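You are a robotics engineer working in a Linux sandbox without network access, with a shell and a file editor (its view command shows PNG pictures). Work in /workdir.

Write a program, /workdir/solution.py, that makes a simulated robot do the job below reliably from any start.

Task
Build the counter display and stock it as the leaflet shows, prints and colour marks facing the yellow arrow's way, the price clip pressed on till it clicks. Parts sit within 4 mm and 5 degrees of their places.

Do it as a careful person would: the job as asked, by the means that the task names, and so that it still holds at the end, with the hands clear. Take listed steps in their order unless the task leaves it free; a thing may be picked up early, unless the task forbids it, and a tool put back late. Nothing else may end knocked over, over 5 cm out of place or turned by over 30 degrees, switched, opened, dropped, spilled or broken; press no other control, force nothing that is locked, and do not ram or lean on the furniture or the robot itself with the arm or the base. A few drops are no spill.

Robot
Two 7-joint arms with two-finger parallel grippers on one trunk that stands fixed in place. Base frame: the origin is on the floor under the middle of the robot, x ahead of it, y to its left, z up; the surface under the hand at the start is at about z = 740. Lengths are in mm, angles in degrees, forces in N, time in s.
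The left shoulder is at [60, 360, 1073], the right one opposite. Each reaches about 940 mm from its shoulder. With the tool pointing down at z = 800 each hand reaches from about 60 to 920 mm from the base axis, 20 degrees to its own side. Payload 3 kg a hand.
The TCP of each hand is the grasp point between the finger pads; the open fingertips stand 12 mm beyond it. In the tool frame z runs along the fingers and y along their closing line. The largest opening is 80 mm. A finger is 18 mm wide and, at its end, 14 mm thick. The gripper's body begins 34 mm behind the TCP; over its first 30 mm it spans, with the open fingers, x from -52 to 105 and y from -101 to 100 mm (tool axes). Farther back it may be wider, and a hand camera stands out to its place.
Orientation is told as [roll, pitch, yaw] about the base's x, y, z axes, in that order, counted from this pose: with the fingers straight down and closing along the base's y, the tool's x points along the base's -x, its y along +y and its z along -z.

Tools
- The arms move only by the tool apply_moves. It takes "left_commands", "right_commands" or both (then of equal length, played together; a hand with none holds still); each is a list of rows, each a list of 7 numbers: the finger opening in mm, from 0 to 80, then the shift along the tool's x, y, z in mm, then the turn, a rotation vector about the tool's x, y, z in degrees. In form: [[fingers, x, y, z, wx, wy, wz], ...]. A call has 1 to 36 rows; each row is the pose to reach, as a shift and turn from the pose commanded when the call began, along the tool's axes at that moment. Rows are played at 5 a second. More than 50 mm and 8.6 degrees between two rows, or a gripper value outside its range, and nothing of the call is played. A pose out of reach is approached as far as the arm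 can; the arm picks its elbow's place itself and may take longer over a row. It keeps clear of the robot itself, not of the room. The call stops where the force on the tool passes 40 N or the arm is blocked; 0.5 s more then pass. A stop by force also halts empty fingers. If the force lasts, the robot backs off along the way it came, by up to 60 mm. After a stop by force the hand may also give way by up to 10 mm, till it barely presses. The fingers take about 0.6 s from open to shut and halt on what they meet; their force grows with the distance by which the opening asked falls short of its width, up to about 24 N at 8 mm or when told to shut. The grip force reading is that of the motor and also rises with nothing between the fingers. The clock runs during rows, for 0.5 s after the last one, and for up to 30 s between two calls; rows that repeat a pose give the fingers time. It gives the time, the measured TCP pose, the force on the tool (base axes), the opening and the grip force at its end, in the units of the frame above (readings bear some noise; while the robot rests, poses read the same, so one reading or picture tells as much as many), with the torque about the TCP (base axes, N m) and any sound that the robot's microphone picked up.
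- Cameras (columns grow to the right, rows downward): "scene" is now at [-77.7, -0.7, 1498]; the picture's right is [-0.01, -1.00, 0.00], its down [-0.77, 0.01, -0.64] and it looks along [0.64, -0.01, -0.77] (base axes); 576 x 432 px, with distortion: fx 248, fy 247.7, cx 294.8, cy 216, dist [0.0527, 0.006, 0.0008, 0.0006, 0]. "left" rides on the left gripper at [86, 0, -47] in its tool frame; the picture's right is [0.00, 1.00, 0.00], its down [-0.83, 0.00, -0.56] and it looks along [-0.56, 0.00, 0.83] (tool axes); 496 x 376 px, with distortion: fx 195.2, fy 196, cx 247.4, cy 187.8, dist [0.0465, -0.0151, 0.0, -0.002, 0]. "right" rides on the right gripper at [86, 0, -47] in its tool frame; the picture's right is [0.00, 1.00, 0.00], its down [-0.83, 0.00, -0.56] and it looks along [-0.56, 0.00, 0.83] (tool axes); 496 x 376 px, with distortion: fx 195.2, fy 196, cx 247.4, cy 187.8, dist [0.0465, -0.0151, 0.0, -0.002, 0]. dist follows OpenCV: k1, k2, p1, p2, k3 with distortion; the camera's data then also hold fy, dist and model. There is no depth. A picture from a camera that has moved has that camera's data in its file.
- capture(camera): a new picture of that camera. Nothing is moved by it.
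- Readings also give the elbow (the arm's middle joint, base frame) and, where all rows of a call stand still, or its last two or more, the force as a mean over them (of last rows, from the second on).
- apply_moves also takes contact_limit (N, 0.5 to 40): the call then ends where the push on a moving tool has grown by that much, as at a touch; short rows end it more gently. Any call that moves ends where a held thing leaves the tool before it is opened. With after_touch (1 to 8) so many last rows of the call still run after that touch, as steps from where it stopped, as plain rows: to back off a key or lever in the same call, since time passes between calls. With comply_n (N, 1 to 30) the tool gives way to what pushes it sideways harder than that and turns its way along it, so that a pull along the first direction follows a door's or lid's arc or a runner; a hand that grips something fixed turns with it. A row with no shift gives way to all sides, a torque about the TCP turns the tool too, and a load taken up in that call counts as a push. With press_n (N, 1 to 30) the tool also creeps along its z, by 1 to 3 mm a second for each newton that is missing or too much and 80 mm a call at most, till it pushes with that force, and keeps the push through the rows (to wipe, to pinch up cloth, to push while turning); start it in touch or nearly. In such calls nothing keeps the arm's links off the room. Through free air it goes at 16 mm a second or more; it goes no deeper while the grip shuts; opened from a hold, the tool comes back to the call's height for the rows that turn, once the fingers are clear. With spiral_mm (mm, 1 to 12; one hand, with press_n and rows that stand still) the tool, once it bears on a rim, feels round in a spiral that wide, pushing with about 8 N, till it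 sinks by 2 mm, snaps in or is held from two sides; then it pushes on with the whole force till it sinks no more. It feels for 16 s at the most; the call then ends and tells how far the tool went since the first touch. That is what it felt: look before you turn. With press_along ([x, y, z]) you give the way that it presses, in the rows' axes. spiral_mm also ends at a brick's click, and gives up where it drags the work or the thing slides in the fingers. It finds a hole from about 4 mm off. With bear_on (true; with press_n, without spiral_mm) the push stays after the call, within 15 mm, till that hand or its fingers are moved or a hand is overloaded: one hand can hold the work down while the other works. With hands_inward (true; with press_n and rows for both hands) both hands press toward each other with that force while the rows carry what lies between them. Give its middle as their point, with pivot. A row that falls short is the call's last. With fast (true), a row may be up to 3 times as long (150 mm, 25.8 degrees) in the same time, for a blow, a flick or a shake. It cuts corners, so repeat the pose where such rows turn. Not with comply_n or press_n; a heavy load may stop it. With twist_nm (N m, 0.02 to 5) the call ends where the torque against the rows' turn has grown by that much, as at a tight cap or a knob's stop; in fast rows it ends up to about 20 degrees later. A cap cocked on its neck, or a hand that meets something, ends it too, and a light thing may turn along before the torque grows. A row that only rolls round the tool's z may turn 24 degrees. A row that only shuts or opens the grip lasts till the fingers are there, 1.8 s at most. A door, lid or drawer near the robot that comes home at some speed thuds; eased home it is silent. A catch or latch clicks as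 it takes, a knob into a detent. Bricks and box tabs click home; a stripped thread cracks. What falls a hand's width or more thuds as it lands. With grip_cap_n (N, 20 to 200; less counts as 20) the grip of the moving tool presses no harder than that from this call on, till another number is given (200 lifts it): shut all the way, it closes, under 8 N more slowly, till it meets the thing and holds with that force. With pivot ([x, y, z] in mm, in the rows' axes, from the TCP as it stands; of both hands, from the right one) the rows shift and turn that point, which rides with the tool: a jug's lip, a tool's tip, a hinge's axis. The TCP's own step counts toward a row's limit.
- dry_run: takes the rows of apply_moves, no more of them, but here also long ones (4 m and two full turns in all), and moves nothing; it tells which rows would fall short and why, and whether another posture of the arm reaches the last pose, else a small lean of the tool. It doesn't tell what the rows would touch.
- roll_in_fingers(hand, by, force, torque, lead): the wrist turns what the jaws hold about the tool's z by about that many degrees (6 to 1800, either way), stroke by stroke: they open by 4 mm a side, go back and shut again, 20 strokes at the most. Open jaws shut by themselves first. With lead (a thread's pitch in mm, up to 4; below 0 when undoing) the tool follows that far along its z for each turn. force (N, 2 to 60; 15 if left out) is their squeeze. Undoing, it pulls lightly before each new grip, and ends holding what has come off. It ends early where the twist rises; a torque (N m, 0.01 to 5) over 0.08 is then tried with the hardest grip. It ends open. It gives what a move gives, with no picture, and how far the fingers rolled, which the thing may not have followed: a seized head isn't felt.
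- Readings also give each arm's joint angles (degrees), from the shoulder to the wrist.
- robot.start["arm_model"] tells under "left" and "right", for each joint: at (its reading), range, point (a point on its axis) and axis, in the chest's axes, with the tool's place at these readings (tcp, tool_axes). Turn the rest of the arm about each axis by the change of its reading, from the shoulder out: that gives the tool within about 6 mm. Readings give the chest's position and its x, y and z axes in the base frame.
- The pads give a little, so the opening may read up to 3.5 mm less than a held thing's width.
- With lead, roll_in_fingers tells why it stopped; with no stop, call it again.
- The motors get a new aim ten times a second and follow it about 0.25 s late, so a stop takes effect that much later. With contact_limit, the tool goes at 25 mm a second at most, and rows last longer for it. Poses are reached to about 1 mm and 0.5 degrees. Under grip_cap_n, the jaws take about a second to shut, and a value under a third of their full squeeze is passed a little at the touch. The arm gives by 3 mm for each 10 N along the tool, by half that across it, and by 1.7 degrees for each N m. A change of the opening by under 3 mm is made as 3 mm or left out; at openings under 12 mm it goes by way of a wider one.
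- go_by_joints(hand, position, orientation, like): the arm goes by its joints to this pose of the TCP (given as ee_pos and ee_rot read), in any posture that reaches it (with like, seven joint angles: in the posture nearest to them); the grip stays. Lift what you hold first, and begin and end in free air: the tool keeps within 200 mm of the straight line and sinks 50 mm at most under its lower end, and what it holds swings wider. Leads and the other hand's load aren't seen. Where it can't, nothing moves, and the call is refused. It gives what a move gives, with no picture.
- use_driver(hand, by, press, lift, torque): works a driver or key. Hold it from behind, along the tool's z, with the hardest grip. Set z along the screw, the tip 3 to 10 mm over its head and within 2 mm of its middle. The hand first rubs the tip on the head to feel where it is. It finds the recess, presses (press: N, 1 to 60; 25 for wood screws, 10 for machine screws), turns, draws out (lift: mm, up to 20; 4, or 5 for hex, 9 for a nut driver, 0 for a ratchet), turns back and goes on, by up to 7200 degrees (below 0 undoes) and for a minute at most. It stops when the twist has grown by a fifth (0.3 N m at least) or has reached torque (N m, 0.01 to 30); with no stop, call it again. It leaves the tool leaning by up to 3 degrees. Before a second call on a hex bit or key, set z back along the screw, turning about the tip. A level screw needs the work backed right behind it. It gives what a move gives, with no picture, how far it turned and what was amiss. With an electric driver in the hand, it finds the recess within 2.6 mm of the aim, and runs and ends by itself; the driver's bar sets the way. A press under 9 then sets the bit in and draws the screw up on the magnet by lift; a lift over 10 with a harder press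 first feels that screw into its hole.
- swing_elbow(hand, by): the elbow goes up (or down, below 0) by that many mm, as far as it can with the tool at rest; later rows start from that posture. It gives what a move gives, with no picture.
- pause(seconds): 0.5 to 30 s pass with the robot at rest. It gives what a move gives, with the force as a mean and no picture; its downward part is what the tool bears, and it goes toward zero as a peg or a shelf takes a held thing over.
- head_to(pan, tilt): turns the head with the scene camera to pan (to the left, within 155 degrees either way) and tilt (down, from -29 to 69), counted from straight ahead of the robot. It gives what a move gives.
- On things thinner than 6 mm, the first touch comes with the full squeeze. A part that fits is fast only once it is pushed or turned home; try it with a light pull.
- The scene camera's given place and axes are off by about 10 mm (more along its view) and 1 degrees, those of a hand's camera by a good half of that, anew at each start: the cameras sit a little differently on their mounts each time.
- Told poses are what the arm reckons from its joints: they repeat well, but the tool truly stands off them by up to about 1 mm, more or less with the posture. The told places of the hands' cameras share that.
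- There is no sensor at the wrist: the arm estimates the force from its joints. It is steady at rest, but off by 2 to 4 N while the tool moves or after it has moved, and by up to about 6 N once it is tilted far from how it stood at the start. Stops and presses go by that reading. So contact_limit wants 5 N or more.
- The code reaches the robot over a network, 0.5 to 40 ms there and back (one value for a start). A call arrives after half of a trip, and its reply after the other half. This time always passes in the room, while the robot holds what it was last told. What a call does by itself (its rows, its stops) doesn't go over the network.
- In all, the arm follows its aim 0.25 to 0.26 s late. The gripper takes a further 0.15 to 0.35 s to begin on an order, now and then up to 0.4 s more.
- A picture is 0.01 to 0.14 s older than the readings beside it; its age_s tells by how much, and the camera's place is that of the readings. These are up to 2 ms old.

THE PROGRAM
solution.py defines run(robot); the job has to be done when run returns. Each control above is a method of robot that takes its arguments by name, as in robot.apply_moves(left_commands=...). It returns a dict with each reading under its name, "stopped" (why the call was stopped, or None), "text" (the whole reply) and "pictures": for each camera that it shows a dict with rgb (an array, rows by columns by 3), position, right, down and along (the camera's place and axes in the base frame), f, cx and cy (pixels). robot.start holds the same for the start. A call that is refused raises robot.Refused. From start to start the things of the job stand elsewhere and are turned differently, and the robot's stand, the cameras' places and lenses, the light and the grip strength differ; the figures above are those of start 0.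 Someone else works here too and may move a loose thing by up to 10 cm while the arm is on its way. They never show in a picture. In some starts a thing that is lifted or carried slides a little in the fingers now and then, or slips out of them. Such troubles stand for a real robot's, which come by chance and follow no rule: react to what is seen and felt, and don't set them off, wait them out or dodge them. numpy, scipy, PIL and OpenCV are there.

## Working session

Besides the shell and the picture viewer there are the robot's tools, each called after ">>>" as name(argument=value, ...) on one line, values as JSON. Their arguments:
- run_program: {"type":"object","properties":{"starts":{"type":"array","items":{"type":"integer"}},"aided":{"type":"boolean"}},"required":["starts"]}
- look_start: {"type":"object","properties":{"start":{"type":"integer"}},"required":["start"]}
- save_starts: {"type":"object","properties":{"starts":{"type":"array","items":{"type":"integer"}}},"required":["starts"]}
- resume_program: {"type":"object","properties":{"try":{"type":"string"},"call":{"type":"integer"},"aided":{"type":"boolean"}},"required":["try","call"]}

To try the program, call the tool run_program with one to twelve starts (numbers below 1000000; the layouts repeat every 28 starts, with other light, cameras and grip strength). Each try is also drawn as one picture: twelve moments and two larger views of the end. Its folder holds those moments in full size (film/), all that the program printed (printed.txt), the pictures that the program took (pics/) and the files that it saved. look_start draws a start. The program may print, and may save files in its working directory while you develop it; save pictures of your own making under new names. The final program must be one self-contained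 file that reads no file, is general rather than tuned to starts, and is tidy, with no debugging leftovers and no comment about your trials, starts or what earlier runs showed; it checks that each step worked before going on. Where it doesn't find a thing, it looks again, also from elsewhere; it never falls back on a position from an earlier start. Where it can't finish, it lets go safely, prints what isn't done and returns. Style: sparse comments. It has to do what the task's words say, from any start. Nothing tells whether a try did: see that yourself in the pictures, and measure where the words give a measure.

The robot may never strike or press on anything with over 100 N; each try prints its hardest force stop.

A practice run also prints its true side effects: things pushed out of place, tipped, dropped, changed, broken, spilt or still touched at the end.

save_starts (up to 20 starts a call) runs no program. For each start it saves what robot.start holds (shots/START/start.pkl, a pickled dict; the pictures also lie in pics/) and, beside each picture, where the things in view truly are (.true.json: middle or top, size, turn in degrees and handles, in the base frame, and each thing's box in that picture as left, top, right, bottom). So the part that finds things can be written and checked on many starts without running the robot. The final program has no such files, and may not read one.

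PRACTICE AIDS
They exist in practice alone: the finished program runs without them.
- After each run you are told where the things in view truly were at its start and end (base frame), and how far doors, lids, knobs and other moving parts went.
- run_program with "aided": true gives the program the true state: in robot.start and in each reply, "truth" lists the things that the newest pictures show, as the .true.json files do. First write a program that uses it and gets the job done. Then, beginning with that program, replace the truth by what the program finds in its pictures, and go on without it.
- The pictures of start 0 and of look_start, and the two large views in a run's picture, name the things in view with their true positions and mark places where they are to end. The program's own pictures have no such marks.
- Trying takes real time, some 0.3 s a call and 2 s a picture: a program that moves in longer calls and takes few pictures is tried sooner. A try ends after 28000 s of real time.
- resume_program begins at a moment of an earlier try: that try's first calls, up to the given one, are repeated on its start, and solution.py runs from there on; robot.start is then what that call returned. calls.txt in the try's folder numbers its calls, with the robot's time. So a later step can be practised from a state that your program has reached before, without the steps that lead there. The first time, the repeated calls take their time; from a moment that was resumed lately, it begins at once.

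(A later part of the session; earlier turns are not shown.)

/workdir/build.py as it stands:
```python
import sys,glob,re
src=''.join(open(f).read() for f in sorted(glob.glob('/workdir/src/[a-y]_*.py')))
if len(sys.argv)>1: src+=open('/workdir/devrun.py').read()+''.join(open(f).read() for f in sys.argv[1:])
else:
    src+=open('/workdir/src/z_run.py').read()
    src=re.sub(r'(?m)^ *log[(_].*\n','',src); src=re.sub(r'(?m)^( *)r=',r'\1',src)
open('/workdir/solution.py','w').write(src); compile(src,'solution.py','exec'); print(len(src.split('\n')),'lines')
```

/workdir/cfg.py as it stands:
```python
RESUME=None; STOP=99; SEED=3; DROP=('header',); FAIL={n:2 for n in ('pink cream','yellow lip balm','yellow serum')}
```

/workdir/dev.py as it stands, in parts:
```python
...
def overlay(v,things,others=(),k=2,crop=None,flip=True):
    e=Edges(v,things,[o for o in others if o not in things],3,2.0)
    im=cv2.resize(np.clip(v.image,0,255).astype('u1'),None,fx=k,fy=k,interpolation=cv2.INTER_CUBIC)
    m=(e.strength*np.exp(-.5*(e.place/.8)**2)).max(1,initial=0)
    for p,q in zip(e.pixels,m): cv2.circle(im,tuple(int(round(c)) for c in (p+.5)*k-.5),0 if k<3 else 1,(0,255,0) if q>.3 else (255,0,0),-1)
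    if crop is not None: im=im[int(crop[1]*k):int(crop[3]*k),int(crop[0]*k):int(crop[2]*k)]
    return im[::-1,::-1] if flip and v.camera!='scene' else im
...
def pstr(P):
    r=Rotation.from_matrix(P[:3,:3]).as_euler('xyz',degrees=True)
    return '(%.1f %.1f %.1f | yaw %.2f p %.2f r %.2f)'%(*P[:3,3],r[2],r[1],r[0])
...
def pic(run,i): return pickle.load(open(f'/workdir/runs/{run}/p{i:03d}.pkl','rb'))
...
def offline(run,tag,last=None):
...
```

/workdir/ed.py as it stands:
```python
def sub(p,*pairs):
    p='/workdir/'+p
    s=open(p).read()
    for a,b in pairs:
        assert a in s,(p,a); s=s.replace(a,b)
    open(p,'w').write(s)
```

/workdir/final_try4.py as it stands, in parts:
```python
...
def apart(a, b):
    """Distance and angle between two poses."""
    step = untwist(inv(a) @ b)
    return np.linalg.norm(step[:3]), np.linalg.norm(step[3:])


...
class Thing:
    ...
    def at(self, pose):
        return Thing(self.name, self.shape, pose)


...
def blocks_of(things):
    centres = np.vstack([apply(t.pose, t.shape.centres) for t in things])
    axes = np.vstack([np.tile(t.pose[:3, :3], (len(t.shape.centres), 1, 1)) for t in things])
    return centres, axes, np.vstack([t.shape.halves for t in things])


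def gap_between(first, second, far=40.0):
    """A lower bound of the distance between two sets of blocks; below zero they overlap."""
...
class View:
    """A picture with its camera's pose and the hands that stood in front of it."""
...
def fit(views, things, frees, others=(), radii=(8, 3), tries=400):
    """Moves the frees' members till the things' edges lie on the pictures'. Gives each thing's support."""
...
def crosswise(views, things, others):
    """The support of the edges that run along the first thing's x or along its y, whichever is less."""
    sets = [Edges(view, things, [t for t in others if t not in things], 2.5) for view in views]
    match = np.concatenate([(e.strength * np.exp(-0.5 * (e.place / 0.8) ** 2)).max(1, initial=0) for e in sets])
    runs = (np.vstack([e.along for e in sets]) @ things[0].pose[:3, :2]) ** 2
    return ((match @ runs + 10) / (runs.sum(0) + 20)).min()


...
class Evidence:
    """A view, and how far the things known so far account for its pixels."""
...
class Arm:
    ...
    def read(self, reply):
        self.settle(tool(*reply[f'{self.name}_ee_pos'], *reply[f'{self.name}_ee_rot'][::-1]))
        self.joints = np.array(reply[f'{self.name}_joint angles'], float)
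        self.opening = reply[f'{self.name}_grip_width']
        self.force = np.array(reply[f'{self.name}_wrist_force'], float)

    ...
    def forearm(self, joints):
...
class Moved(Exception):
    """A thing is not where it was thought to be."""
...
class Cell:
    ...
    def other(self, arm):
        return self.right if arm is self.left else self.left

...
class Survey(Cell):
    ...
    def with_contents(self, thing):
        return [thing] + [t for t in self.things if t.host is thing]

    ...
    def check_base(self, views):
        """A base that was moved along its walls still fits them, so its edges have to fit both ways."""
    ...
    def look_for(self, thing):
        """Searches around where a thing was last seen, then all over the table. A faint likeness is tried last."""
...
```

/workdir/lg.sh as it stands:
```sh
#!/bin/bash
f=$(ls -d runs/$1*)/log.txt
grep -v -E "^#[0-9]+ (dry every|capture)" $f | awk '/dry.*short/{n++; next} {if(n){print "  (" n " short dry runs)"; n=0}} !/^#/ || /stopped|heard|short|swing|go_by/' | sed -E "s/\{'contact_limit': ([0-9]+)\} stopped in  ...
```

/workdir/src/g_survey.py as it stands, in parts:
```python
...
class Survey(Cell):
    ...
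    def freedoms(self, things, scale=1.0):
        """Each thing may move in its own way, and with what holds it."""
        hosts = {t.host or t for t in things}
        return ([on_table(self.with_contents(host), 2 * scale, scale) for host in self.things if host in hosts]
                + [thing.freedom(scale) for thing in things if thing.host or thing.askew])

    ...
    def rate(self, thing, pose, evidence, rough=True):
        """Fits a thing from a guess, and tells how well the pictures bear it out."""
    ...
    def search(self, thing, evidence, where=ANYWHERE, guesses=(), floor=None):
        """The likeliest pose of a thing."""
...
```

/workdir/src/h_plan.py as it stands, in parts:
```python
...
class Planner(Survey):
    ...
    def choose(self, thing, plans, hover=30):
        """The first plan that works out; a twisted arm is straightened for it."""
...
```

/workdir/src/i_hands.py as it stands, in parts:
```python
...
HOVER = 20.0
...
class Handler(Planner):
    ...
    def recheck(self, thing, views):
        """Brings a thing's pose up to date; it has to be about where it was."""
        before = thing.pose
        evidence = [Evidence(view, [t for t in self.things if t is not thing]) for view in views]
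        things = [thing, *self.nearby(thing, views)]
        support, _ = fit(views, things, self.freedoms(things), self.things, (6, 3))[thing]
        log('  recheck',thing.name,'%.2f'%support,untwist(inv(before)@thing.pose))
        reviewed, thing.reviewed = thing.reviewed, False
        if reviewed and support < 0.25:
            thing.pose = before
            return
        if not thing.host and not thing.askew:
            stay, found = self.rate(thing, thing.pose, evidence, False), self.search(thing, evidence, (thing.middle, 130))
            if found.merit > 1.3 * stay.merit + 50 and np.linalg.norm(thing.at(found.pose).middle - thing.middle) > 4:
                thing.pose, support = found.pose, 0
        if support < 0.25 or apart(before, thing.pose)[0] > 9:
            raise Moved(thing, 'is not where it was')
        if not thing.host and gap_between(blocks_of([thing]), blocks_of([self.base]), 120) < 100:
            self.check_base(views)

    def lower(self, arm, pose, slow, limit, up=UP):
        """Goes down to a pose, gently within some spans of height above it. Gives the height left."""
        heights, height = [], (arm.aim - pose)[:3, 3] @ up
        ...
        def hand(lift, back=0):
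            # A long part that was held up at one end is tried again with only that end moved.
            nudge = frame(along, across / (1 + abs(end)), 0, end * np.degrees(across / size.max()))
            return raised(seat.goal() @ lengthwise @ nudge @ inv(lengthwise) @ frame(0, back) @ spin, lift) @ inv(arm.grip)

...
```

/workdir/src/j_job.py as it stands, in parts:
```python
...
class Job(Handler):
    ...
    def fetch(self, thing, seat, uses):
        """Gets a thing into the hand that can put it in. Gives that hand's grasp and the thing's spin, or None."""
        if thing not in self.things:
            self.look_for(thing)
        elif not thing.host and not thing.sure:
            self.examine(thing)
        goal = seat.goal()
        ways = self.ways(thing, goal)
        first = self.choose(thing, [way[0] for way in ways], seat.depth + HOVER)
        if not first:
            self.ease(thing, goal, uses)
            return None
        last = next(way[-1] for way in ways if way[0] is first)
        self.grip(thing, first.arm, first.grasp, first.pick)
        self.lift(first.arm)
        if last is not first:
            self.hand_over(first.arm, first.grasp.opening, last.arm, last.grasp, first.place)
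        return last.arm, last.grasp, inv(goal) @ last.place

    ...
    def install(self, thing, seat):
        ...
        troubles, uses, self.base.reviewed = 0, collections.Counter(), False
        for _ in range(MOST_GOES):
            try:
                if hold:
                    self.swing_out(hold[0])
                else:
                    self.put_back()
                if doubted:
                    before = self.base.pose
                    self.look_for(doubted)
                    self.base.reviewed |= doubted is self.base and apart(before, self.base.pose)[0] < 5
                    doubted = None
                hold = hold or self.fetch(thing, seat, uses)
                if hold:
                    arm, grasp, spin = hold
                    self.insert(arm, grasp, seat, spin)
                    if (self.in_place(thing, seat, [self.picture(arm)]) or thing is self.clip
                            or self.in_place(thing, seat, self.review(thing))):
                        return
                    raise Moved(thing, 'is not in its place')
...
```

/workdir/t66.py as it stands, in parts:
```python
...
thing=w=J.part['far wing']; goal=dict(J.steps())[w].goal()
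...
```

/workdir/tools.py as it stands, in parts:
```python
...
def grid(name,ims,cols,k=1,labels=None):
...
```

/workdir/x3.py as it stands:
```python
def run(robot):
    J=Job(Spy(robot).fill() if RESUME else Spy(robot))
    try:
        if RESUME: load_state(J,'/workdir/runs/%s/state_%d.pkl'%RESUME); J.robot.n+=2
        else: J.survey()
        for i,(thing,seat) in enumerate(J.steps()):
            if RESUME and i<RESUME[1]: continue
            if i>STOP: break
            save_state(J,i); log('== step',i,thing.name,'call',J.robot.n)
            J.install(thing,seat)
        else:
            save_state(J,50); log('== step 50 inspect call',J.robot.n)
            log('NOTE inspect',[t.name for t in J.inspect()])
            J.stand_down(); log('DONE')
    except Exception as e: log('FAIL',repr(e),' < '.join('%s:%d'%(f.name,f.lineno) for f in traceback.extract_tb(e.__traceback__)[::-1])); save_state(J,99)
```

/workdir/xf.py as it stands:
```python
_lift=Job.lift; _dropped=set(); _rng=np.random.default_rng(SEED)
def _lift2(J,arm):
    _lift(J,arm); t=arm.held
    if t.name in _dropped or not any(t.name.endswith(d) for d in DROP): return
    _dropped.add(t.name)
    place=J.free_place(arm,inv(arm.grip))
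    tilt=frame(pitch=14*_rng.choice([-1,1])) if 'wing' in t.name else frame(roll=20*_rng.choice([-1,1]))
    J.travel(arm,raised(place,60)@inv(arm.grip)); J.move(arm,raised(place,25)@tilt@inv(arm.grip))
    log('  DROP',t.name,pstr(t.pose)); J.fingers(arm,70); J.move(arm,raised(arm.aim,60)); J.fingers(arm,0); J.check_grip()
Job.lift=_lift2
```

```bash
cd /workdir && python - <<'E'
from ed import sub
sub('src/j_job.py',("""        first = self.choose(thing, [way[0] for way in ways], seat.depth + HOVER)
""","""        direct = all(len(way) == 1 for way in ways)
        first = self.choose(thing, [way[0] for way in ways], seat.depth + HOVER if direct else 2)
"""))
E
sed -i "s/if t.name in _dropped or not/if sys._getframe(1).f_code.co_name!='fetch' or t.name in _dropped or not/; 1i import sys" xf.py
echo "RESUME=None; STOP=99; SEED=5; DROP=('header','near wing')" > cfg.py; python build.py cfg.py devstate.py x3.py xf.py >/dev/null
```

```text
(no output)
```

>>> run_program(starts=[214,217,224,226])

```text
start 214: the program ran to its end; ended at 1537 s after 940 calls; force stops 0; side effects: none; picture: runs/063_start214/film.png
truly, at the start (base frame, mm): display base middle [463.0, -4.0, 758.0], turned -2.0 degrees; stepped wing middle [453.0, 360.0, 849.0], turned -93.0 degrees; stepped wing middle [451.0, 325.0, 849.0], turned -93.0 degrees; back brace middle [446.0, 255.0, 777.0], turned -3.0 degrees; header card middle [448.0, 290.0, 799.0], turned -3.0 degrees; round topper middle [363.0, 205.0, 785.0], turned -3.0 degrees; lip balm tier middle [532.0, -310.0, 762.0], turned -90.0 degrees; lip balm carton middle [338.0, -310.0, 785.0], turned -90.0 degrees; lip balm carton middle [338.0, -198.0, 785.0], turned -90.0 degrees; lip balm carton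 middle [277.0, -285.0, 776.0], turned -30.0 degrees; serum tier middle [598.0, -310.0, 762.0], turned -90.0 degrees; serum bottle middle [338.0, -366.0, 788.0], turned -90.0 degrees; serum bottle middle [396.0, -343.0, 788.0], turned -90.0 degrees; serum bottle middle [338.0, -254.0, 788.0], turned -90.0 degrees; cream tier middle [466.0, -310.0, 762.0], turned -90.0 degrees; cream carton middle [395.0, -531.0, 753.0], turned -180.0 degrees
truly, at the end (base frame, mm): display base middle [471.0, -16.0, 758.0], turned -5.0 degrees; stepped wing middle [583.0, -13.0, 844.0], turned -5.0 degrees; stepped wing middle [361.0, 4.0, 844.0], turned -5.0 degrees; back brace middle [478.0, 78.0, 812.0], turned -4.0 degrees; header card middle [477.0, 58.0, 942.0], turned -4.0 degrees; round topper middle [552.0, 52.0, 990.0], turned -4.0 degrees; lip balm tier middle [467.0, -73.0, 793.0], turned -4.0 degrees; lip balm carton middle [402.0, -69.0, 822.0], turned -4.0 degrees; lip balm carton middle [468.0, -74.0, 822.0], turned -4.0 degrees; lip balm carton middle [532.0, -78.0, 822.0], turned -4.0 degrees; serum tier middle [471.0, -25.0, 829.0], turned -5.0 degrees; serum bottle middle [405.0, -20.0, 861.0], turned -166.0 degrees; serum bottle middle [471.0, -25.0, 861.0], turned -167.0 degrees; serum bottle middle [537.0, -31.0, 861.0], turned -160.0 degrees; cream tier middle [475.0, 24.0, 865.0], turned -5.0 degrees; cream carton middle [410.0, 30.0, 900.0], turned -4.0 degrees
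Looking again, as the near wing has left the fingers.
Looking again, as the header has left the fingers.

start 217: the program ran to its end; ended at 1439 s after 822 calls; force stops 0; side effects: none; picture: runs/063_start217/film.png
truly, at the start (base frame, mm): display base middle [423.0, 92.0, 758.0], turned -91.0 degrees; stepped wing middle [451.0, 448.0, 849.0], turned -94.0 degrees; stepped wing middle [448.0, 413.0, 849.0], turned -94.0 degrees; back brace middle [443.0, 343.0, 777.0], turned -4.0 degrees; header card middle [445.0, 378.0, 799.0], turned -4.0 degrees; round topper middle [360.0, 293.0, 785.0], turned -4.0 degrees; lip balm tier middle [515.0, -193.0, 762.0], turned -89.0 degrees; lip balm carton middle [321.0, -195.0, 785.0], turned -89.0 degrees; lip balm carton middle [320.0, -83.0, 785.0], turned -89.0 degrees; lip balm carton middle [395.0, -377.0, 776.0], turned 7.0 degrees; serum tier middle [581.0, -192.0, 762.0], turned -89.0 degrees; serum bottle middle [322.0, -251.0, 788.0], turned -89.0 degrees; serum bottle middle [379.0, -227.0, 788.0], turned -89.0 degrees; serum bottle middle [320.0, -139.0, 788.0], turned -89.0 degrees; cream tier middle [449.0, -194.0, 762.0], turned -89.0 degrees; cream carton middle [475.0, -380.0, 782.0], turned -9.0 degrees
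truly, at the end (base frame, mm): display base middle [420.0, 89.0, 758.0], turned -91.0 degrees; stepped wing middle [430.0, -22.0, 844.0], turned -91.0 degrees; stepped wing middle [434.0, 200.0, 844.0], turned -91.0 degrees; back brace middle [515.0, 88.0, 812.0], turned -91.0 degrees; header card middle [495.0, 87.0, 942.0], turned -91.0 degrees; round topper middle [493.0, 13.0, 990.0], turned -91.0 degrees; lip balm tier middle [363.0, 90.0, 793.0], turned -91.0 degrees; lip balm carton middle [365.0, 156.0, 822.0], turned -92.0 degrees; lip balm carton middle [363.0, 89.0, 822.0], turned -91.0 degrees; lip balm carton middle [361.0, 24.0, 822.0], turned -91.0 degrees; serum tier middle [412.0, 89.0, 829.0], turned -91.0 degrees; serum bottle middle [413.0, 154.0, 861.0], turned -142.0 degrees; serum bottle middle [412.0, 89.0, 861.0], turned 103.0 degrees; serum bottle middle [410.0, 22.0, 861.0], turned -174.0 degrees; cream tier middle [461.0, 89.0, 865.0], turned -91.0 degrees; cream carton middle [464.0, 154.0, 900.0], turned -91.0 degrees
Looking again, as the near wing has left the fingers.
Looking again, as the header has left the fingers.

start 224: the program ran to its end; ended at 637 s after 295 calls; force stops 0; side effects: none; picture: runs/063_start224/film.png
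truly, at the start (base frame, mm): display base middle [482.0, 32.0, 758.0], turned -92.0 degrees; stepped wing middle [484.0, 394.0, 849.0], turned -97.0 degrees; stepped wing middle [479.0, 360.0, 849.0], turned -97.0 degrees; back brace middle [470.0, 290.0, 777.0], turned -7.0 degrees; header card middle [475.0, 325.0, 799.0], turned -7.0 degrees; round topper middle [384.0, 246.0, 785.0], turned -7.0 degrees; lip balm tier middle [562.0, -260.0, 762.0], turned -90.0 degrees; lip balm carton middle [368.0, -260.0, 785.0], turned -90.0 degrees; lip balm carton middle [368.0, -148.0, 785.0], turned -90.0 degrees; lip balm carton middle [395.0, -436.0, 776.0], turned 140.0 degrees; serum tier middle [628.0, -260.0, 762.0], turned -90.0 degrees; serum bottle middle [368.0, -316.0, 788.0], turned -90.0 degrees; serum bottle middle [426.0, -293.0, 788.0], turned -90.0 degrees; serum bottle middle [584.0, -431.0, 779.0], turned -147.0 degrees; cream tier middle [496.0, -260.0, 762.0], turned -90.0 degrees; cream carton middle [426.0, -359.0, 791.0], turned -90.0 degrees
truly, at the end (base frame, mm): display base middle [446.0, 15.0, 758.0], turned -92.0 degrees; stepped wing middle [484.0, 394.0, 849.0], turned -97.0 degrees; stepped wing middle [479.0, 360.0, 849.0], turned -97.0 degrees; back brace middle [470.0, 290.0, 777.0], turned -7.0 degrees; header card middle [475.0, 325.0, 799.0], turned -7.0 degrees; round topper middle [384.0, 246.0, 785.0], turned -7.0 degrees; lip balm tier middle [562.0, -260.0, 762.0], turned -90.0 degrees; lip balm carton middle [368.0, -260.0, 785.0], turned -90.0 degrees; lip balm carton middle [368.0, -148.0, 785.0], turned -90.0 degrees; lip balm carton middle [395.0, -436.0, 776.0], turned 140.0 degrees; serum tier middle [628.0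, -260.0, 762.0], turned -90.0 degrees; serum bottle middle [368.0, -316.0, 788.0], turned -90.0 degrees; serum bottle middle [426.0, -293.0, 788.0], turned -90.0 degrees; serum bottle middle [584.0, -431.0, 779.0], turned -147.0 degrees; cream tier middle [496.0, -260.0, 762.0], turned -90.0 degrees; cream carton middle [426.0, -359.0, 791.0], turned -90.0 degrees
Looking again, as the clip is not where it was.
Looking again, as the clip is not where it was.
Looking again, as the clip is not where it was.
Looking again, as the clip is not where it was.
Looking again, as the clip is not where it was.
Looking again, as the clip is not where it was.
Looking again, as the clip is not where it was.
Looking again, as the clip is not where it was.
Looking again, as the clip is not where it was.
Looking again, as the clip is not where it was.
Looking again, as the clip is not where it was.
Looking again, as the clip is not where it was.
Looking again, as the clip is not where it was.
Looking again, as the clip is not where it was.

start 226: the program ran to its end; ended at 1225 s after 743 calls; force stops 0; side effects: none; picture: runs/063_start226/film.png
truly, at the start (base frame, mm): display base middle [452.0, 150.0, 758.0], turned -91.0 degrees; stepped wing middle [465.0, 507.0, 849.0], turned -101.0 degrees; stepped wing middle [459.0, 474.0, 849.0], turned -101.0 degrees; back brace middle [445.0, 405.0, 777.0], turned -11.0 degrees; header card middle [452.0, 439.0, 799.0], turned -11.0 degrees; round topper middle [356.0, 366.0, 785.0], turned -11.0 degrees; lip balm tier middle [503.0, -145.0, 762.0], turned -89.0 degrees; lip balm carton middle [309.0, -149.0, 785.0], turned -89.0 degrees; lip balm carton middle [307.0, -37.0, 785.0], turned -89.0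 degrees; lip balm carton middle [311.0, -261.0, 785.0], turned -89.0 degrees; serum tier middle [569.0, -144.0, 762.0], turned -89.0 degrees; serum bottle middle [310.0, -205.0, 788.0], turned -89.0 degrees; serum bottle middle [368.0, -181.0, 788.0], turned -89.0 degrees; serum bottle middle [308.0, -93.0, 788.0], turned -89.0 degrees; cream tier middle [437.0, -146.0, 762.0], turned -89.0 degrees; cream carton middle [379.0, -337.0, 782.0], turned 161.0 degrees
truly, at the end (base frame, mm): display base middle [453.0, 149.0, 758.0], turned -91.0 degrees; stepped wing middle [463.0, 38.0, 844.0], turned -91.0 degrees; stepped wing middle [466.0, 260.0, 844.0], turned -91.0 degrees; header card middle [527.0, 147.0, 942.0], turned -91.0 degrees; round topper middle [526.0, 72.0, 990.0], turned -91.0 degrees; lip balm tier middle [396.0, 150.0, 793.0], turned -91.0 degrees; lip balm carton middle [397.0, 216.0, 822.0], turned -91.0 degrees; lip balm carton middle [396.0, 150.0, 822.0], turned -91.0 degrees; lip balm carton middle [395.0, 84.0, 822.0], turned -91.0 degrees; serum tier middle [445.0, 149.0, 829.0], turned -91.0 degrees; serum bottle middle [446.0, 215.0, 861.0], turned -147.0 degrees; serum bottle middle [445.0, 149.0, 861.0], turned 70.0 degrees; serum bottle middle [445.0, 83.0, 861.0], turned -161.0 degrees; cream tier middle [494.0, 149.0, 865.0], turned -91.0 degrees; cream carton middle [495.0, 215.0, 900.0], turned -90.0 degrees; cream carton middle [495.0, 150.0, 900.0], turned -91.0 degrees
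Looking again, as the near wing has left the fingers.
Looking again, as the header has left the fingers.
```

```bash
cd /workdir; ./lg.sh 063_start224 150 | sed -n '/== step 0/,$p' | head -50; grep -n -E "capture" runs/063_start224/log.txt | sed -n '14,30p' | tr '\n' ' '
```

```text
== step 0 clip call 50
 plan clip right 9.7 (0.0 17.3 -7.2 | 0.0 90.0 -90.0) of 15
 recheck clip 0.78 [-0.4 0. 1.4 0. -0.3 -0. ]
 search clip [(2918, 0.59), (1702, 0.32), (1165, 0.25), (29, 0.01)]
 MOVED the clip is not where it was
 search clip [(1460, 0.74), (1457, 0.75), (1035, 0.61), (1028, 0.6)]
 tumbled clip [(1794, 0.81), (1585, 0.81), (1175, 0.66), (1048, 0.69)]
 found clip 1794 0.44 0.81 (484.5 164.2 748.1 | -9.8 1.5 91.7) askew
 turns clip [888, 802]
 search clip [(6180, 0.8), (6138, 0.81), (3137, 0.55), (3125, 0.55)]
 tumbled clip [(6115, 0.81), (3354, 0.62), (0, 0.06), (0, 0.01)]
 found clip 6181 0.52 0.80 (484.5 164.5 745.4 | -10.1 0.0 90.0) 
 turns clip [4118, 3705]
#74 go_by l t153 n0 [430.2, 569.9, 1140.2] [0.0, 0.1, 0.0] w 80.0 F [-0.4, -0.8, -0.8] {'hand': 'left'} 
 plan clip right 9.8 (-0.0 17.3 -7.3 | 0.0 90.0 -90.0) of 9
 recheck clip 0.78 [ 0.1 0. 1.3 0. 0.1 -0. ]
 search clip [(2971, 0.6), (2800, 0.59), (1880, 0.34), (1735, 0.33)]
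 MOVED the clip is not where it was
 search clip [(2180, 0.76), (1108, 0.57), (755, 0.48), (330, 0.34)]
 tumbled clip [(2199, 0.76), (1580, 0.77), (1176, 0.66), (1003, 0.55)]
 found clip 2180 0.49 0.76 (484.8 164.1 745.4 | -10.1 0.0 90.0) 
 turns clip [1179, 995]
 search clip [(3564, 0.73), (3507, 0.73), (1904, 0.54), (1820, 0.53)]
 tumbled clip [(3628, 0.76), (2241, 0.6), (0, 0.04), (0, 0.03)]
 found clip 3564 0.46 0.73 (484.6 164.6 745.4 | -10.2 0.0 90.0) 
 turns clip [2541, 2269]
 plan clip right 9.8 (0.0 17.3 -7.3 | 0.0 90.0 -90.0) of 9
 recheck clip 0.79 [-0.1 0. 1.8 0. 0. -0. ]
 search clip [(3068, 0.6), (2875, 0.59), (1797, 0.32), (1713, 0.32)]
 MOVED the clip is not where it was
 search clip [(2133, 0.75), (1272, 0.6), (774, 0.49), (324, 0.34)]
 tumbled clip [(2198, 0.77), (1493, 0.68), (1030, 0.39), (490, 0.27)]
 found clip 2133 0.49 0.75 (484.8 164.5 745.4 | -10.0 0.0 90.0) 
 turns clip [1203, 1017]
 search clip [(3913, 0.77), (3909, 0.77), (1918, 0.54), (1854, 0.53)]
 tumbled clip [(3891, 0.77), (2477, 0.64), (0, 0.07), (0, 0.04)]
 found clip 3913 0.46 0.77 (484.7 164.6 745.4 | -10.1 0.0 90.0) 
 turns clip [2571, 2274]
 plan clip right 9.8 (-0.0 17.3 -7.3 | 0.0 90.0 -90.0) of 9
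 recheck clip 0.79 [ 0. 0. 1.8 -0. -0.1 0. ]
 search clip [(3118, 0.59), (2902, 0.6), (1863, 0.32), (1723, 0.33)]
 MOVED the clip is not where it was
 search clip [(2207, 0.76), (887, 0.55), (780, 0.5), (258, 0.33)]
 tumbled clip [(1643, 0.79), (1295, 0.77), (596, 0.57), (458, 0.48)]
 found clip 2207 0.48 0.76 (484.8 164.2 745.4 | -9.9 0.0 90.0) 
 turns clip [1113, 924]
 search clip [(3731, 0.75), (3675, 0.75), (1923, 0.55), (1873, 0.54)]
 tumbled clip [(3836, 0.78), (1544, 0.57), (0, 0.04), (0, 0.07)]
 found clip 3731 0.45 0.75 (484.7 164.6 745.4 | -10.1 0.0 90.0) 
 turns clip [2456, 2192]
62:#50 capture right -> p013 122:#55 capture right -> p014 130:#60 capture left -> p015 133:#63 capture left -> p016 140:#66 capture left -> p017 144:#70 capture left -> p018 158:#79 capture right -> p019 166:#84 capture left -> p020 169:#87 capture left -> p021 176:#90 capture left -> p022 188:#97 capture right -> p023 196:#102 capture left -> p024 199:#105 capture left -> p025 206:#108 capture left -> p026 218:#115 capture right -> p027 226:#120 capture left -> p028 229:#123 capture left -> p029 
```

```bash
cd /workdir && sed -n 290,500p src/g_survey.py
```

```text
            fit(views, group, [on_table(group, 7, 1.5)], self.things, (12, 4))
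        for _ in range(5):
            mounts = [Free([v for v in views if v.camera == arm.name], [2, 2, 2, 0.5, 0.5, 0.5]) for arm in self.arms]
            wobbles = [Free([view], [0.25, 0.25, 0.25, 0.04, 0.04, 0.04]) for view in views]
            self.remount(views)
            supports = fit(views, things, mounts + wobbles + self.freedoms(things), self.things, (4, 3, 2.5), 0)
            for arm, free in zip(self.arms, mounts):
                arm.mount = arm.mount @ twist(free.value)
                log('mount',arm.name,untwist(arm.mount),free.value)
            if max(abs(free.value).max() for free in mounts) < 0.5:
                break
        log(' '.join('%s %.2f'%(t.name,supports[t][0]) for t in things),pstr(self.base.pose))
        return min(supports[self.base][0], supports[self.rack][0])

    def find_tiers(self, views):
        guesses = [tier.pose for tier in self.tiers]
        self.forget(*self.tiers)
        evidence = self.evidence(views, self.tray.middle)
        return [tier for tier in self.tiers if self.find(tier, evidence, guesses=guesses)]

    def find_clip(self, views):
        """It hangs on the rack's fin or lies near by, where it may lean on something."""
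        clip, on_fin = self.clip, self.rack.pose @ ON_FIN
        if not self.find(clip, self.evidence(views, on_fin[:3, 3]), (self.rack.middle, 350), [on_fin]):
            return
        if clip.pose[2, 2] > 0.9:
            self.put(clip, clip.pose, self.rack, IN_RACK['clip'])
        else:
            self.forget(clip)
            self.find(clip, self.evidence(views, clip.middle), (clip.middle, 100), self.landings(clip), True)

    def find_goods(self, views):
        evidence = self.evidence(views, apply(self.tray.pose, [70, -100, 40]))
        goods = [self.part[f'{colour} {kind}'] for kind in ('cream', 'serum', 'lip balm') for colour in POCKETS]
        for thing in goods * 2:
            if thing not in self.things:
                holes = [thing.at(self.tray.pose @ frame(x, y)) for x, y in HOLES]
                hole = max(holes, key=lambda trial: sum(e.gain(trial)[0] for e in evidence))
                self.find(thing, evidence, guesses=[hole.pose])

    def evidence(self, views, place, count=3):
        """What the views that best show a place have to tell."""
        def remoteness(view):
            pixel = view.project(place)
            return np.linalg.norm(view.pose[:3, 3] - place) + np.linalg.norm(pixel - view.centre)

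        return [Evidence(view, self.things) for view in sorted(views, key=remoteness)[:count]]

    def turn_right(self, thing, evidence):
        """Turns a thing the way round that fits best, and notes whether that is beyond doubt."""
        gains = sorted(((sum(e.gain(thing.at(pose))[0] for e in evidence), pose) for pose in thing.alike(thing.pose)),
                       key=lambda option: -option[0])
        log('  turns',thing.name,[int(g[0]) for g in gains[:4]])
        thing.pose = gains[0][1]
        thing.sure = len(gains) < 2 or gains[0][0] - gains[1][0] > 30 + 0.01 * gains[0][0]

    def examine(self, thing, earlier=()):
        """Looks closely at a loose thing, from more sides till it is plain which way round it lies."""
        arm = self.free_arm(thing.middle)
        along = thing.bearing + 180 * (abs(wrap(thing.bearing - heading(thing.middle - arm.shoulder))) > 90)
        views, askew = [], thing.askew
        for turn in (0, 180, 90, -90):
            views.append(self.look(arm, thing.corners, 110 + thing.shape.radius, dip=45,
                                   azimuth=along + turn + 55 * (thing.name in RACKED)))
            if askew and len(views) < 2:
                continue
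            self.forget(thing)
            evidence = [Evidence(view, self.things) for view in [*views, *earlier]]
            if not self.find(thing, evidence, (thing.middle, 130), [thing.pose], askew or bool(earlier)):
                raise Moved(thing, 'is not where it was')
            if thing.sure:
                break
        thing.sure = thing.examined = True

    def free_arm(self, place):
        arm = self.left if place[1] > 0 else self.right
        return self.other(arm) if arm.held else arm

    def review(self, thing):
        """Two close views of the faces of a thing that stands upright."""
        arm = self.free_arm(thing.middle)
        ahead = heading(thing.pose[:, (thing.shape.high - thing.shape.low)[:2].argmin()])
        return [self.look(arm, thing.corners, 130 + thing.shape.radius, azimuth=ahead + turn, dip=40, either=True)
                for turn in (-30, 30)]

    def still_there(self, thing):
        """Whether a second look shows a thing in what holds it, or the base or the rack where it was."""
        things, views = [thing, thing.host] if thing.host else self.with_contents(thing), self.review(thing)
        before = {t: t.pose for t in self.things}
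        support, _ = fit(views, things, self.freedoms([thing], 1.5), self.things, (8, 3))[thing]
        log('  still there',thing.name,'%.2f %.2f'%(support,crosswise(views, things, self.things)))
        thing.reviewed = support > 0.35 if thing.host else crosswise(views, things, self.things) > 0.3
        if not thing.reviewed:
            for t, pose in before.items():
                t.pose = pose
        return thing.reviewed

    def check_base(self, views):
        """A base that was moved along its walls still fits them, so its edges have to fit both ways."""
        display = [t.at(t.pose) for t in self.with_contents(self.base)]
        others = [t for t in self.things if self.base not in (t, t.host)]
        log('  cross %.2f'%crosswise(views, display, others))
        if not self.base.reviewed and crosswise(views, display, others) < 0.17:
            fit(views, display, [on_table(display, 1, 0.5)], others, (5, 3))
            if crosswise(views, display, others) < 0.2:
                raise Moved(self.base, 'is not where it was')

    def scan(self, place, height):
        """Two views of the table around a place, from above whatever of this height may be there."""
        arm, views, area = self.free_arm(place), [], frame(*place, TABLE)
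        unknown = Thing('unknown', Shape([box(-150, 150, -150, 150, 0, height, 'white')]), area)
        for turn in (-45, 45):
            try:
                views.append(self.look(arm, grid_of(area, (-120, 0, 120), (-120, 0, 120), [20]), 260, dip=68,
                                       azimuth=heading(place - arm.shoulder[:2]) + turn, keep_off=[unknown]))
            except Trouble:
                continue
        return views

    def landings(self, thing):
        """How a thing may stand after a fall straight down: on or in what lies under it, upright or leaning."""
        foot = frame(*thing.middle[:2], thing.corners[:, 2].min(), thing.bearing)
        floor = at_height(foot, self.floor(thing.middle[None, :2])[0])
        return [raised(floor, lift) @ frame(roll=lean) @ inv(foot) @ thing.pose
                for lift in (0, 16, 36) for lean in (0, 5, -5, 12, -12, 24, -24)]

    def look_for(self, thing):
        """Searches around where a thing was last seen, then all over the table. A faint likeness is tried last."""
        holders = {self.base: ['yellow', 'teal'], self.rack: ['plate', 'wood']}
        if (thing.host or thing in holders) and thing in self.things and self.still_there(thing):
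            return
        if thing.host is self.rack and not self.still_there(self.rack):
            thing = self.rack
        places, guesses = ([], []) if thing.pose is None else ([thing.middle[:2]], self.landings(thing))
        rest = [self.tray.pose[:2, 3] + shift for shift in itertools.product((-60, 200), range(-250, 751, 250))]
        places += sorted(rest, key=lambda place: np.linalg.norm(place - (places or rest)[0]))
        contents = {t: inv(thing.pose) @ t.pose for t in self.things if t.host is thing}
        whole = thing.holding(contents, holders.get(thing))
        self.forget(thing)
        finds = []
        for count, place in enumerate(places, 1):
            views = self.scan(place, max(110, whole.shape.high[2] + 5))
            fallen = thing not in holders and len(views) > 1
            self.forget(*contents)
            evidence = [Evidence(view, self.things) for view in views]
            if views and self.find(whole, evidence, (place, 230), guesses * (fallen and count < 4), fallen):
                finds.append((whole.merit, whole.pose, whole.askew, views))
                finds.sort(key=lambda find: find[0])
                self.forget(whole)
            self.things += contents
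            while finds and (finds[-1][0] > 700 or count in (4, len(places))):
                _, pose, askew, views = finds.pop()
                self.put(thing, pose)
                thing.askew = askew
                for t, within_it in contents.items():
                    self.put(t, pose @ within_it, thing, t.play)
                try:
                    return None if thing in holders and whole.sure else self.examine(thing, views)
                except (Moved, Trouble):
                    self.forget(thing)
        raise Trouble(f'the {thing.name} is not to be seen')

    def overview(self):
        """Views from high above, as many as it takes to find the furniture."""
        views = []
        for places in OVERVIEWS:
            for x, y, yaw, pitch in places:
                arm = self.left if y > 0 else self.right
                self.travel(arm, tool(x, y, 1120, yaw, pitch))
                views.append(self.picture(arm))
            if self.find_furniture(views):
                return views
        raise Trouble('the base, the rack or the tray is not to be seen')

    def close_views(self, swing):
        """Views of the base from all round, of the rack and of the tray, from above any goods that may be there."""
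        views, unknown = [], Part('goods', Shape([box(-150, 330, -260, 170, 0, 95, 'white')]))
        for arm in self.arms:
            self.put(unknown, self.tray.pose)
            ahead = heading(self.base.middle - arm.shoulder) + swing
            near = [self.look(arm, grid_of(self.base.pose, (-110, 0, 110), (-100, 0, 100), [38]), 230,
                              azimuth=ahead + turn * arm.side, dip=dip) for turn, dip in ((60, 62), (-30, 75), (-120, 62))]
            views += near
            if arm is self.left:
                cards = np.vstack([grid_of(self.rack.pose, (-120, 0, 120), [y], [z])
                                   for y, z in ((-170, 0), (-125, 1), (-60, 1), (-35, 56), (0, 100))])
                views += [self.look(arm, cards, 230, azimuth=heading(self.rack.pose[:, 0]) + turn, dip=dip)
                          for turn, dip in ((60, 55), (0, 75))]
            else:
                for xs, ys, azimuth, dip in (((-120, 120), (0, 132), 0, 75), ((-120, 250), (-200, 0), 0, 70),
                                             ((0, 250), (-200, 100), 80, 60)):
                    views.append(self.look(arm, grid_of(self.tray.pose, xs, ys, [100]), 220, azimuth=azimuth, dip=dip))
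            self.forget(unknown)
            self.mount_roughly(arm, near)
        return views

    def survey(self):
        """Finds all things; it begins again where the views do not agree with each other."""
        for arm in self.arms:
            self.move(arm, at_height(arm.aim, max(arm.aim[2, 3], 1125)))
        for swing, least in ((0, 0.42), (20, 0.38), (-20, 0.3)):
            self.overviews = self.overview()
            views = self.overviews + self.close_views(swing)
            self.remount(views)
            tiers = self.find_tiers(views)
            if self.mount_finely(views) > least:
                self.tell_apart(tiers, views)
                self.find_clip(views)
                self.find_goods(views)
                return
        raise Trouble('the views do not agree with each other')
```

```bash
cd /workdir && grep -n "def rate" -A22 src/g_survey.py | cut -d- -f2- | cut -c1-150; grep -n "def search" -A24 src/g_survey.py | cut -d- -f2-| cut -c1-150; cat > t69.py <<'E'
from dev import *
J=offline('063_start224',0); p=pic('063_start224',14); c=J.clip
a=getattr(J,p['cam']); o=J.other(a)
for x in J.arms: x.read(dict(p['read'],text='',stopped=None))
v=View(p,a.name,a.mount,[a.hand(),o.hand(),o.forearm(o.joints)],J.table)
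print(pstr(c.pose),pstr(J.base.pose))
ev=[Evidence(v,[t for t in J.things if t is not c])]
print(fit([v],[c],J.freedoms([c]),J.things,(6,3))[c],pstr(c.pose))
stay=J.rate(c,c.pose,ev,False); f=J.search(c,ev,(c.middle,130)); print(stay[:3],pstr(stay.pose),f[:3],pstr(f.pose))
grid('a',[overlay(v,[c,J.base],J.things,2),overlay(v,[c.at(f.pose)],[t for t in J.things if t is not c],2)],2,.62)
E
python t69.py
```

```text
120:    def rate(self, thing, pose, evidence, rough=True):
        """Fits a thing from a guess, and tells how well the pictures bear it out."""
        trial = thing.at(pose)
        views = [e.view for e in evidence if e.view.inside(e.view.project(trial.middle), -40)] or [evidence[0].view]
        near = [t for t in self.things if t is not thing
                and np.linalg.norm(t.middle - trial.middle) < t.shape.radius + thing.shape.radius + 120]
        if rough:
            fit(views, [trial], [loosely(trial, 6, 7, thing.askew)], near, (8, 3), 200)
        support, count = fit(views, [trial], [loosely(trial, 1, 1, thing.askew)], near, (2.5,), 0)[trial]
        gained, area = sum(e.gain(trial) for e in evidence)
        return Find(max(gained + 14 * (support - 0.2) * count, 0) * support, gained / (area + 20), support, trial.pose)

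    def turnings(self, thing, pose, evidence):
        """How well each way round fits a thing in this place, the best first."""
        return sorted((self.rate(thing, p, evidence, False) for p in thing.alike(pose)), key=lambda find: -find.merit)

    def search(self, thing, evidence, where=ANYWHERE, guesses=(), floor=None):
        """The likeliest pose of a thing."""
        floor = floor or self.floor
        poses = [*guesses, *candidates(evidence, thing.shape, thing.keys, thing.rests, floor, *where)]
        finds = [self.rate(thing, pose, evidence) for pose in poses]
        for number, find in enumerate(finds[len(guesses):], len(guesses)):
            trial = thing.at(find.pose)
136:    def search(self, thing, evidence, where=ANYWHERE, guesses=(), floor=None):
        """The likeliest pose of a thing."""
        floor = floor or self.floor
        poses = [*guesses, *candidates(evidence, thing.shape, thing.keys, thing.rests, floor, *where)]
        finds = [self.rate(thing, pose, evidence) for pose in poses]
        for number, find in enumerate(finds[len(guesses):], len(guesses)):
            trial = thing.at(find.pose)
            sunk = floor(trial.middle[None, :2])[0] - trial.corners[:, 2].min()
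            if abs(sunk) > 2:
                ray = trial.middle - evidence[0].eye
                finds[number] = max(find._replace(merit=0.8 * find.merit), self.rate(
                    thing, shifted(find.pose, ray * sunk / min(ray[2], -30)), evidence), key=lambda find: find.merit)
        finds.sort(key=lambda find: -find.merit)
        finds = [turned for find in finds[:2] for turned in self.turnings(thing, find.pose, evidence)]
        log('  search',thing.name,sorted([(int(f.merit),round(float(f.support),2)) for f in finds])[::-1][:4])
        return max(finds, key=lambda find: find.merit, default=Find(0, 0, 0, None))

    def weigh(self, thing, find):
        """A find counts for less as it floats or is sunk in something; only upright goods stand in holes."""
        gap = gap_between(blocks_of([thing.at(find.pose)]), self.obstacles(thing))
        in_hole = thing.goods and find.pose[2, 2] > 0.99 and -14 < gap < 0
        return find if in_hole else find._replace(merit=find.merit * np.clip(1.12 - abs(gap) / 18, 0, 1))

159:    def search_tumbled(self, thing, evidence, where, guesses):
        """The likeliest pose of a thing that may lie in any way, as long as it rests on something."""
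        def weighed(finds):
            return sorted((self.weigh(thing, find) for find in finds), key=lambda find: -find.merit)

        thing.askew = True
        poses = [*guesses, *candidates(evidence, thing.shape, thing.keys, thing.rests, self.floor, *where, True)]
        finds = weighed([self.rate(thing, pose, evidence) for pose in poses])
        finds = weighed([self.rate(thing, pose, evidence) for find in finds[:2] for pose in thing.alike(find.pose)])
        log('  tumbled',thing.name,[(int(f.merit),round(float(f.support),2)) for f in finds][:4])
        return max(finds, key=lambda find: find.merit, default=Find(0, 0, 0, None))

    def find(self, thing, evidence, where=ANYWHERE, guesses=(), fallen=False):
        """Finds a thing in some views. One that may have fallen is taken to lie askew if that fits plainly better."""
        thing.askew = False
        found = flat = self.search(thing, evidence, where, () if fallen else guesses)
        if fallen:
            flat = self.weigh(thing, flat) if flat.merit else flat
            tumbled = self.search_tumbled(thing, evidence, where, guesses)
            found = tumbled if tumbled.merit > 1.2 * flat.merit else flat
        # The wings and the rack differ little from the table in colour.
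        share = max(found.share, 0.21 * (thing in self.wings), 0.25 * ('plate' in thing.keys))
        if found.support < 0.3 or found.support + share < 0.55 or found.merit < 150:
            return False
        log('  found',thing.name,'%.0f %.2f %.2f'%found[:3],pstr(found.pose),'askew'*(found is not flat))
(484.9 163.9 745.4 | yaw -9.82 p 0.00 r 90.00) (482.1 32.2 740.0 | yaw -92.26 p 0.00 r 0.00)
(np.float64(0.7777374837376331), 52) (484.2 162.7 745.4 | yaw -10.09 p 0.00 r 90.00)
(np.float64(850.7533692267632), np.float64(0.4658540780441518), np.float64(0.7780168920222001)) (484.2 162.6 745.4 | yaw -10.11 p 0.00 r 90.00) (np.float64(3120.43006491426), np.float64(0.5431887137493316), np.float64(0.5932194388150719)) (458.1 143.0 748.4 | yaw 177.68 p 0.00 r 90.00)
```

View /workdir/v/a.png

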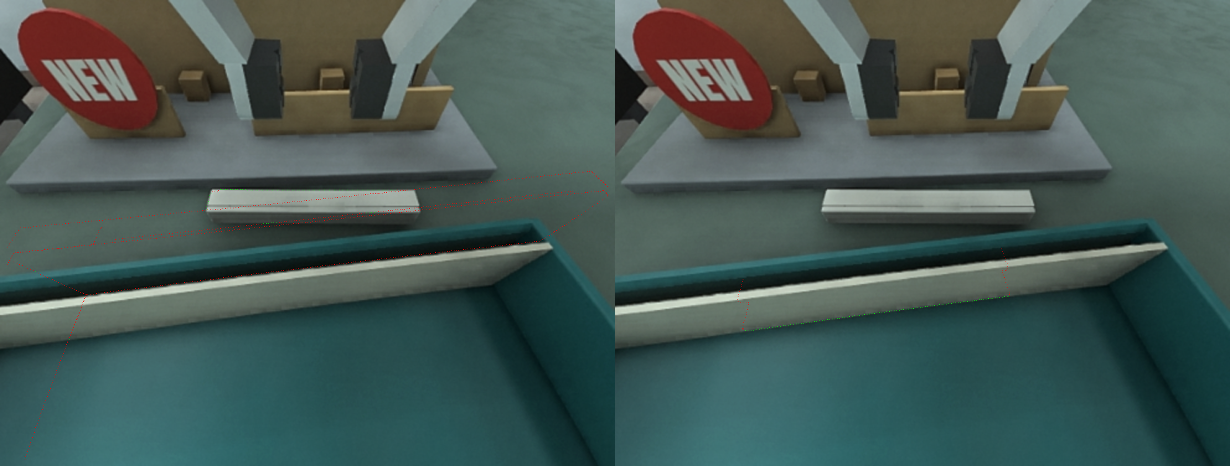

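```bash
cd /workdir && python - <<'E'
from ed import sub
sub('src/i_hands.py',("""        before = thing.pose
        evidence = [Evidence(view, [t for t in self.things if t is not thing]) for view in views]
""","""        if not thing.host and gap_between(blocks_of([thing]), blocks_of([self.base]), 120) < 100:
            self.check_base(views)
        before = thing.pose
        evidence = [Evidence(view, [t for t in self.things if t is not thing]) for view in views]
"""),
("""            raise Moved(thing, 'is not where it was')
        if not thing.host and gap_between(blocks_of([thing]), blocks_of([self.base]), 120) < 100:
            self.check_base(views)
""","""            raise Moved(thing, 'is not where it was')
"""),
("        if not thing.host and not thing.askew:\n            stay,","        if not (thing.host or thing.askew or reviewed):\n            stay,"))
sub('src/j_job.py',("""                    before = self.base.pose
                    self.look_for(doubted)
                    self.base.reviewed |= doubted is self.base and apart(before, self.base.pose)[0] < 5
""","""                    before = doubted.pose
                    self.look_for(doubted)
                    doubted.reviewed |= before is not None and apart(before, doubted.pose)[0] < 5
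"""))
E
grep -n "reviewed" src/*.py | cut -c1-150; cat >> t69.py <<'E'
display=[t.at(t.pose) for t in J.with_contents(J.base)]
print('cross',crosswise([v],display,[t for t in J.things if J.base not in(t,t.host)]))
try: J.check_base([v]); print('not noticed')
except Moved as m: print(m)
E
python t69.py | tail -2; cat xb.py
```

```text
src/g_survey.py:25:        self.sure, self.askew, self.reviewed, self.examined = True, False, False, False
src/g_survey.py:381:        thing.reviewed = support > 0.35 if thing.host else crosswise(views, things, self.things) > 0.3
src/g_survey.py:382:        if not thing.reviewed:
src/g_survey.py:385:        return thing.reviewed
src/g_survey.py:392:        if not self.base.reviewed and crosswise(views, display, others) < 0.17:
src/i_hands.py:34:        reviewed, thing.reviewed = thing.reviewed, False
src/i_hands.py:35:        if reviewed and support < 0.25:
src/i_hands.py:38:        if not (thing.host or thing.askew or reviewed):
src/j_job.py:222:        troubles, uses, self.base.reviewed = 0, collections.Counter(), False
src/j_job.py:232:                    doubted.reviewed |= before is not None and apart(before, doubted.pose)[0] < 5
cross 0.03516577004579864
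the base is not where it was
_ins=Job.insert
def _ins2(J,arm,grasp,seat,spin):
    s=SHIFT.pop(arm.held.name,None)
    if s:
        M=J.base.pose@frame(s[0],s[1],0,s[2])@inv(J.base.pose); log('NOTE true base',pstr(J.base.pose))
        for t in J.with_contents(J.base): t.pose=M@t.pose
    return _ins(J,arm,grasp,seat,spin)
Job.insert=_ins2
```

```bash
cd /workdir && sed -n 50,56p runs/063_start224/calls.txt | cut -c1-100; cat > xa.py <<'E'
_load=load_state
def load_state(J,path):
    _load(J,path)
    for a in J.arms: a.aim=a.pose; a.asked=round(a.opening)
E
echo "RESUME=('063_start224',0); STOP=1; SEED=5; DROP=()" > cfg.py; python build.py cfg.py devstate.py xa.py x3.py >/dev/null
```

```text
50 64.7 s capture
51 94.7 s dry_run
52 96.5 s apply_moves
53 96.5 s dry_run
54 100.0 s apply_moves
55 100.0 s capture
56 100.8 s dry_run
```

>>> resume_program(try="063_start224", call=55)

```text
start 224: the program ran to its end; ended at 316 s after 129 calls; force stops 1, the hardest at 40 N; side effects: none; picture: runs/064_start224/film.png
truly, at the start (base frame, mm): display base middle [482.0, 32.0, 758.0], turned -92.0 degrees; stepped wing middle [484.0, 394.0, 849.0], turned -97.0 degrees; stepped wing middle [479.0, 360.0, 849.0], turned -97.0 degrees; back brace middle [470.0, 290.0, 777.0], turned -7.0 degrees; header card middle [475.0, 325.0, 799.0], turned -7.0 degrees; round topper middle [384.0, 246.0, 785.0], turned -7.0 degrees; lip balm tier middle [562.0, -260.0, 762.0], turned -90.0 degrees; lip balm carton middle [368.0, -260.0, 785.0], turned -90.0 degrees; lip balm carton middle [368.0, -148.0, 785.0], turned -90.0 degrees; lip balm carton middle [395.0, -436.0, 776.0], turned 140.0 degrees; serum tier middle [628.0, -260.0, 762.0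], turned -90.0 degrees; serum bottle middle [368.0, -316.0, 788.0], turned -90.0 degrees; serum bottle middle [426.0, -293.0, 788.0], turned -90.0 degrees; serum bottle middle [584.0, -431.0, 779.0], turned -147.0 degrees; cream tier middle [496.0, -260.0, 762.0], turned -90.0 degrees; cream carton middle [426.0, -359.0, 791.0], turned -90.0 degrees
truly, at the end (base frame, mm): display base middle [447.0, 15.0, 758.0], turned -92.0 degrees; stepped wing middle [484.0, 394.0, 849.0], turned -97.0 degrees; stepped wing middle [464.0, 125.0, 844.0], turned -92.0 degrees; back brace middle [470.0, 290.0, 777.0], turned -7.0 degrees; header card middle [475.0, 325.0, 799.0], turned -7.0 degrees; round topper middle [384.0, 246.0, 785.0], turned -7.0 degrees; lip balm tier middle [562.0, -260.0, 762.0], turned -90.0 degrees; lip balm carton middle [368.0, -260.0, 785.0], turned -90.0 degrees; lip balm carton middle [368.0, -148.0, 785.0], turned -90.0 degrees; lip balm carton middle [395.0, -436.0, 776.0], turned 140.0 degrees; serum tier middle [628.0, -260.0, 762.0], turned -90.0 degrees; serum bottle middle [368.0, -316.0, 788.0], turned -90.0 degrees; serum bottle middle [426.0, -293.0, 788.0], turned -90.0 degrees; serum bottle middle [584.0, -431.0, 779.0], turned -147.0 degrees; cream tier middle [496.0, -260.0, 762.0], turned -90.0 degrees; cream carton middle [426.0, -359.0, 791.0], turned -90.0 degrees
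Looking again, as the base is not where it was.
```

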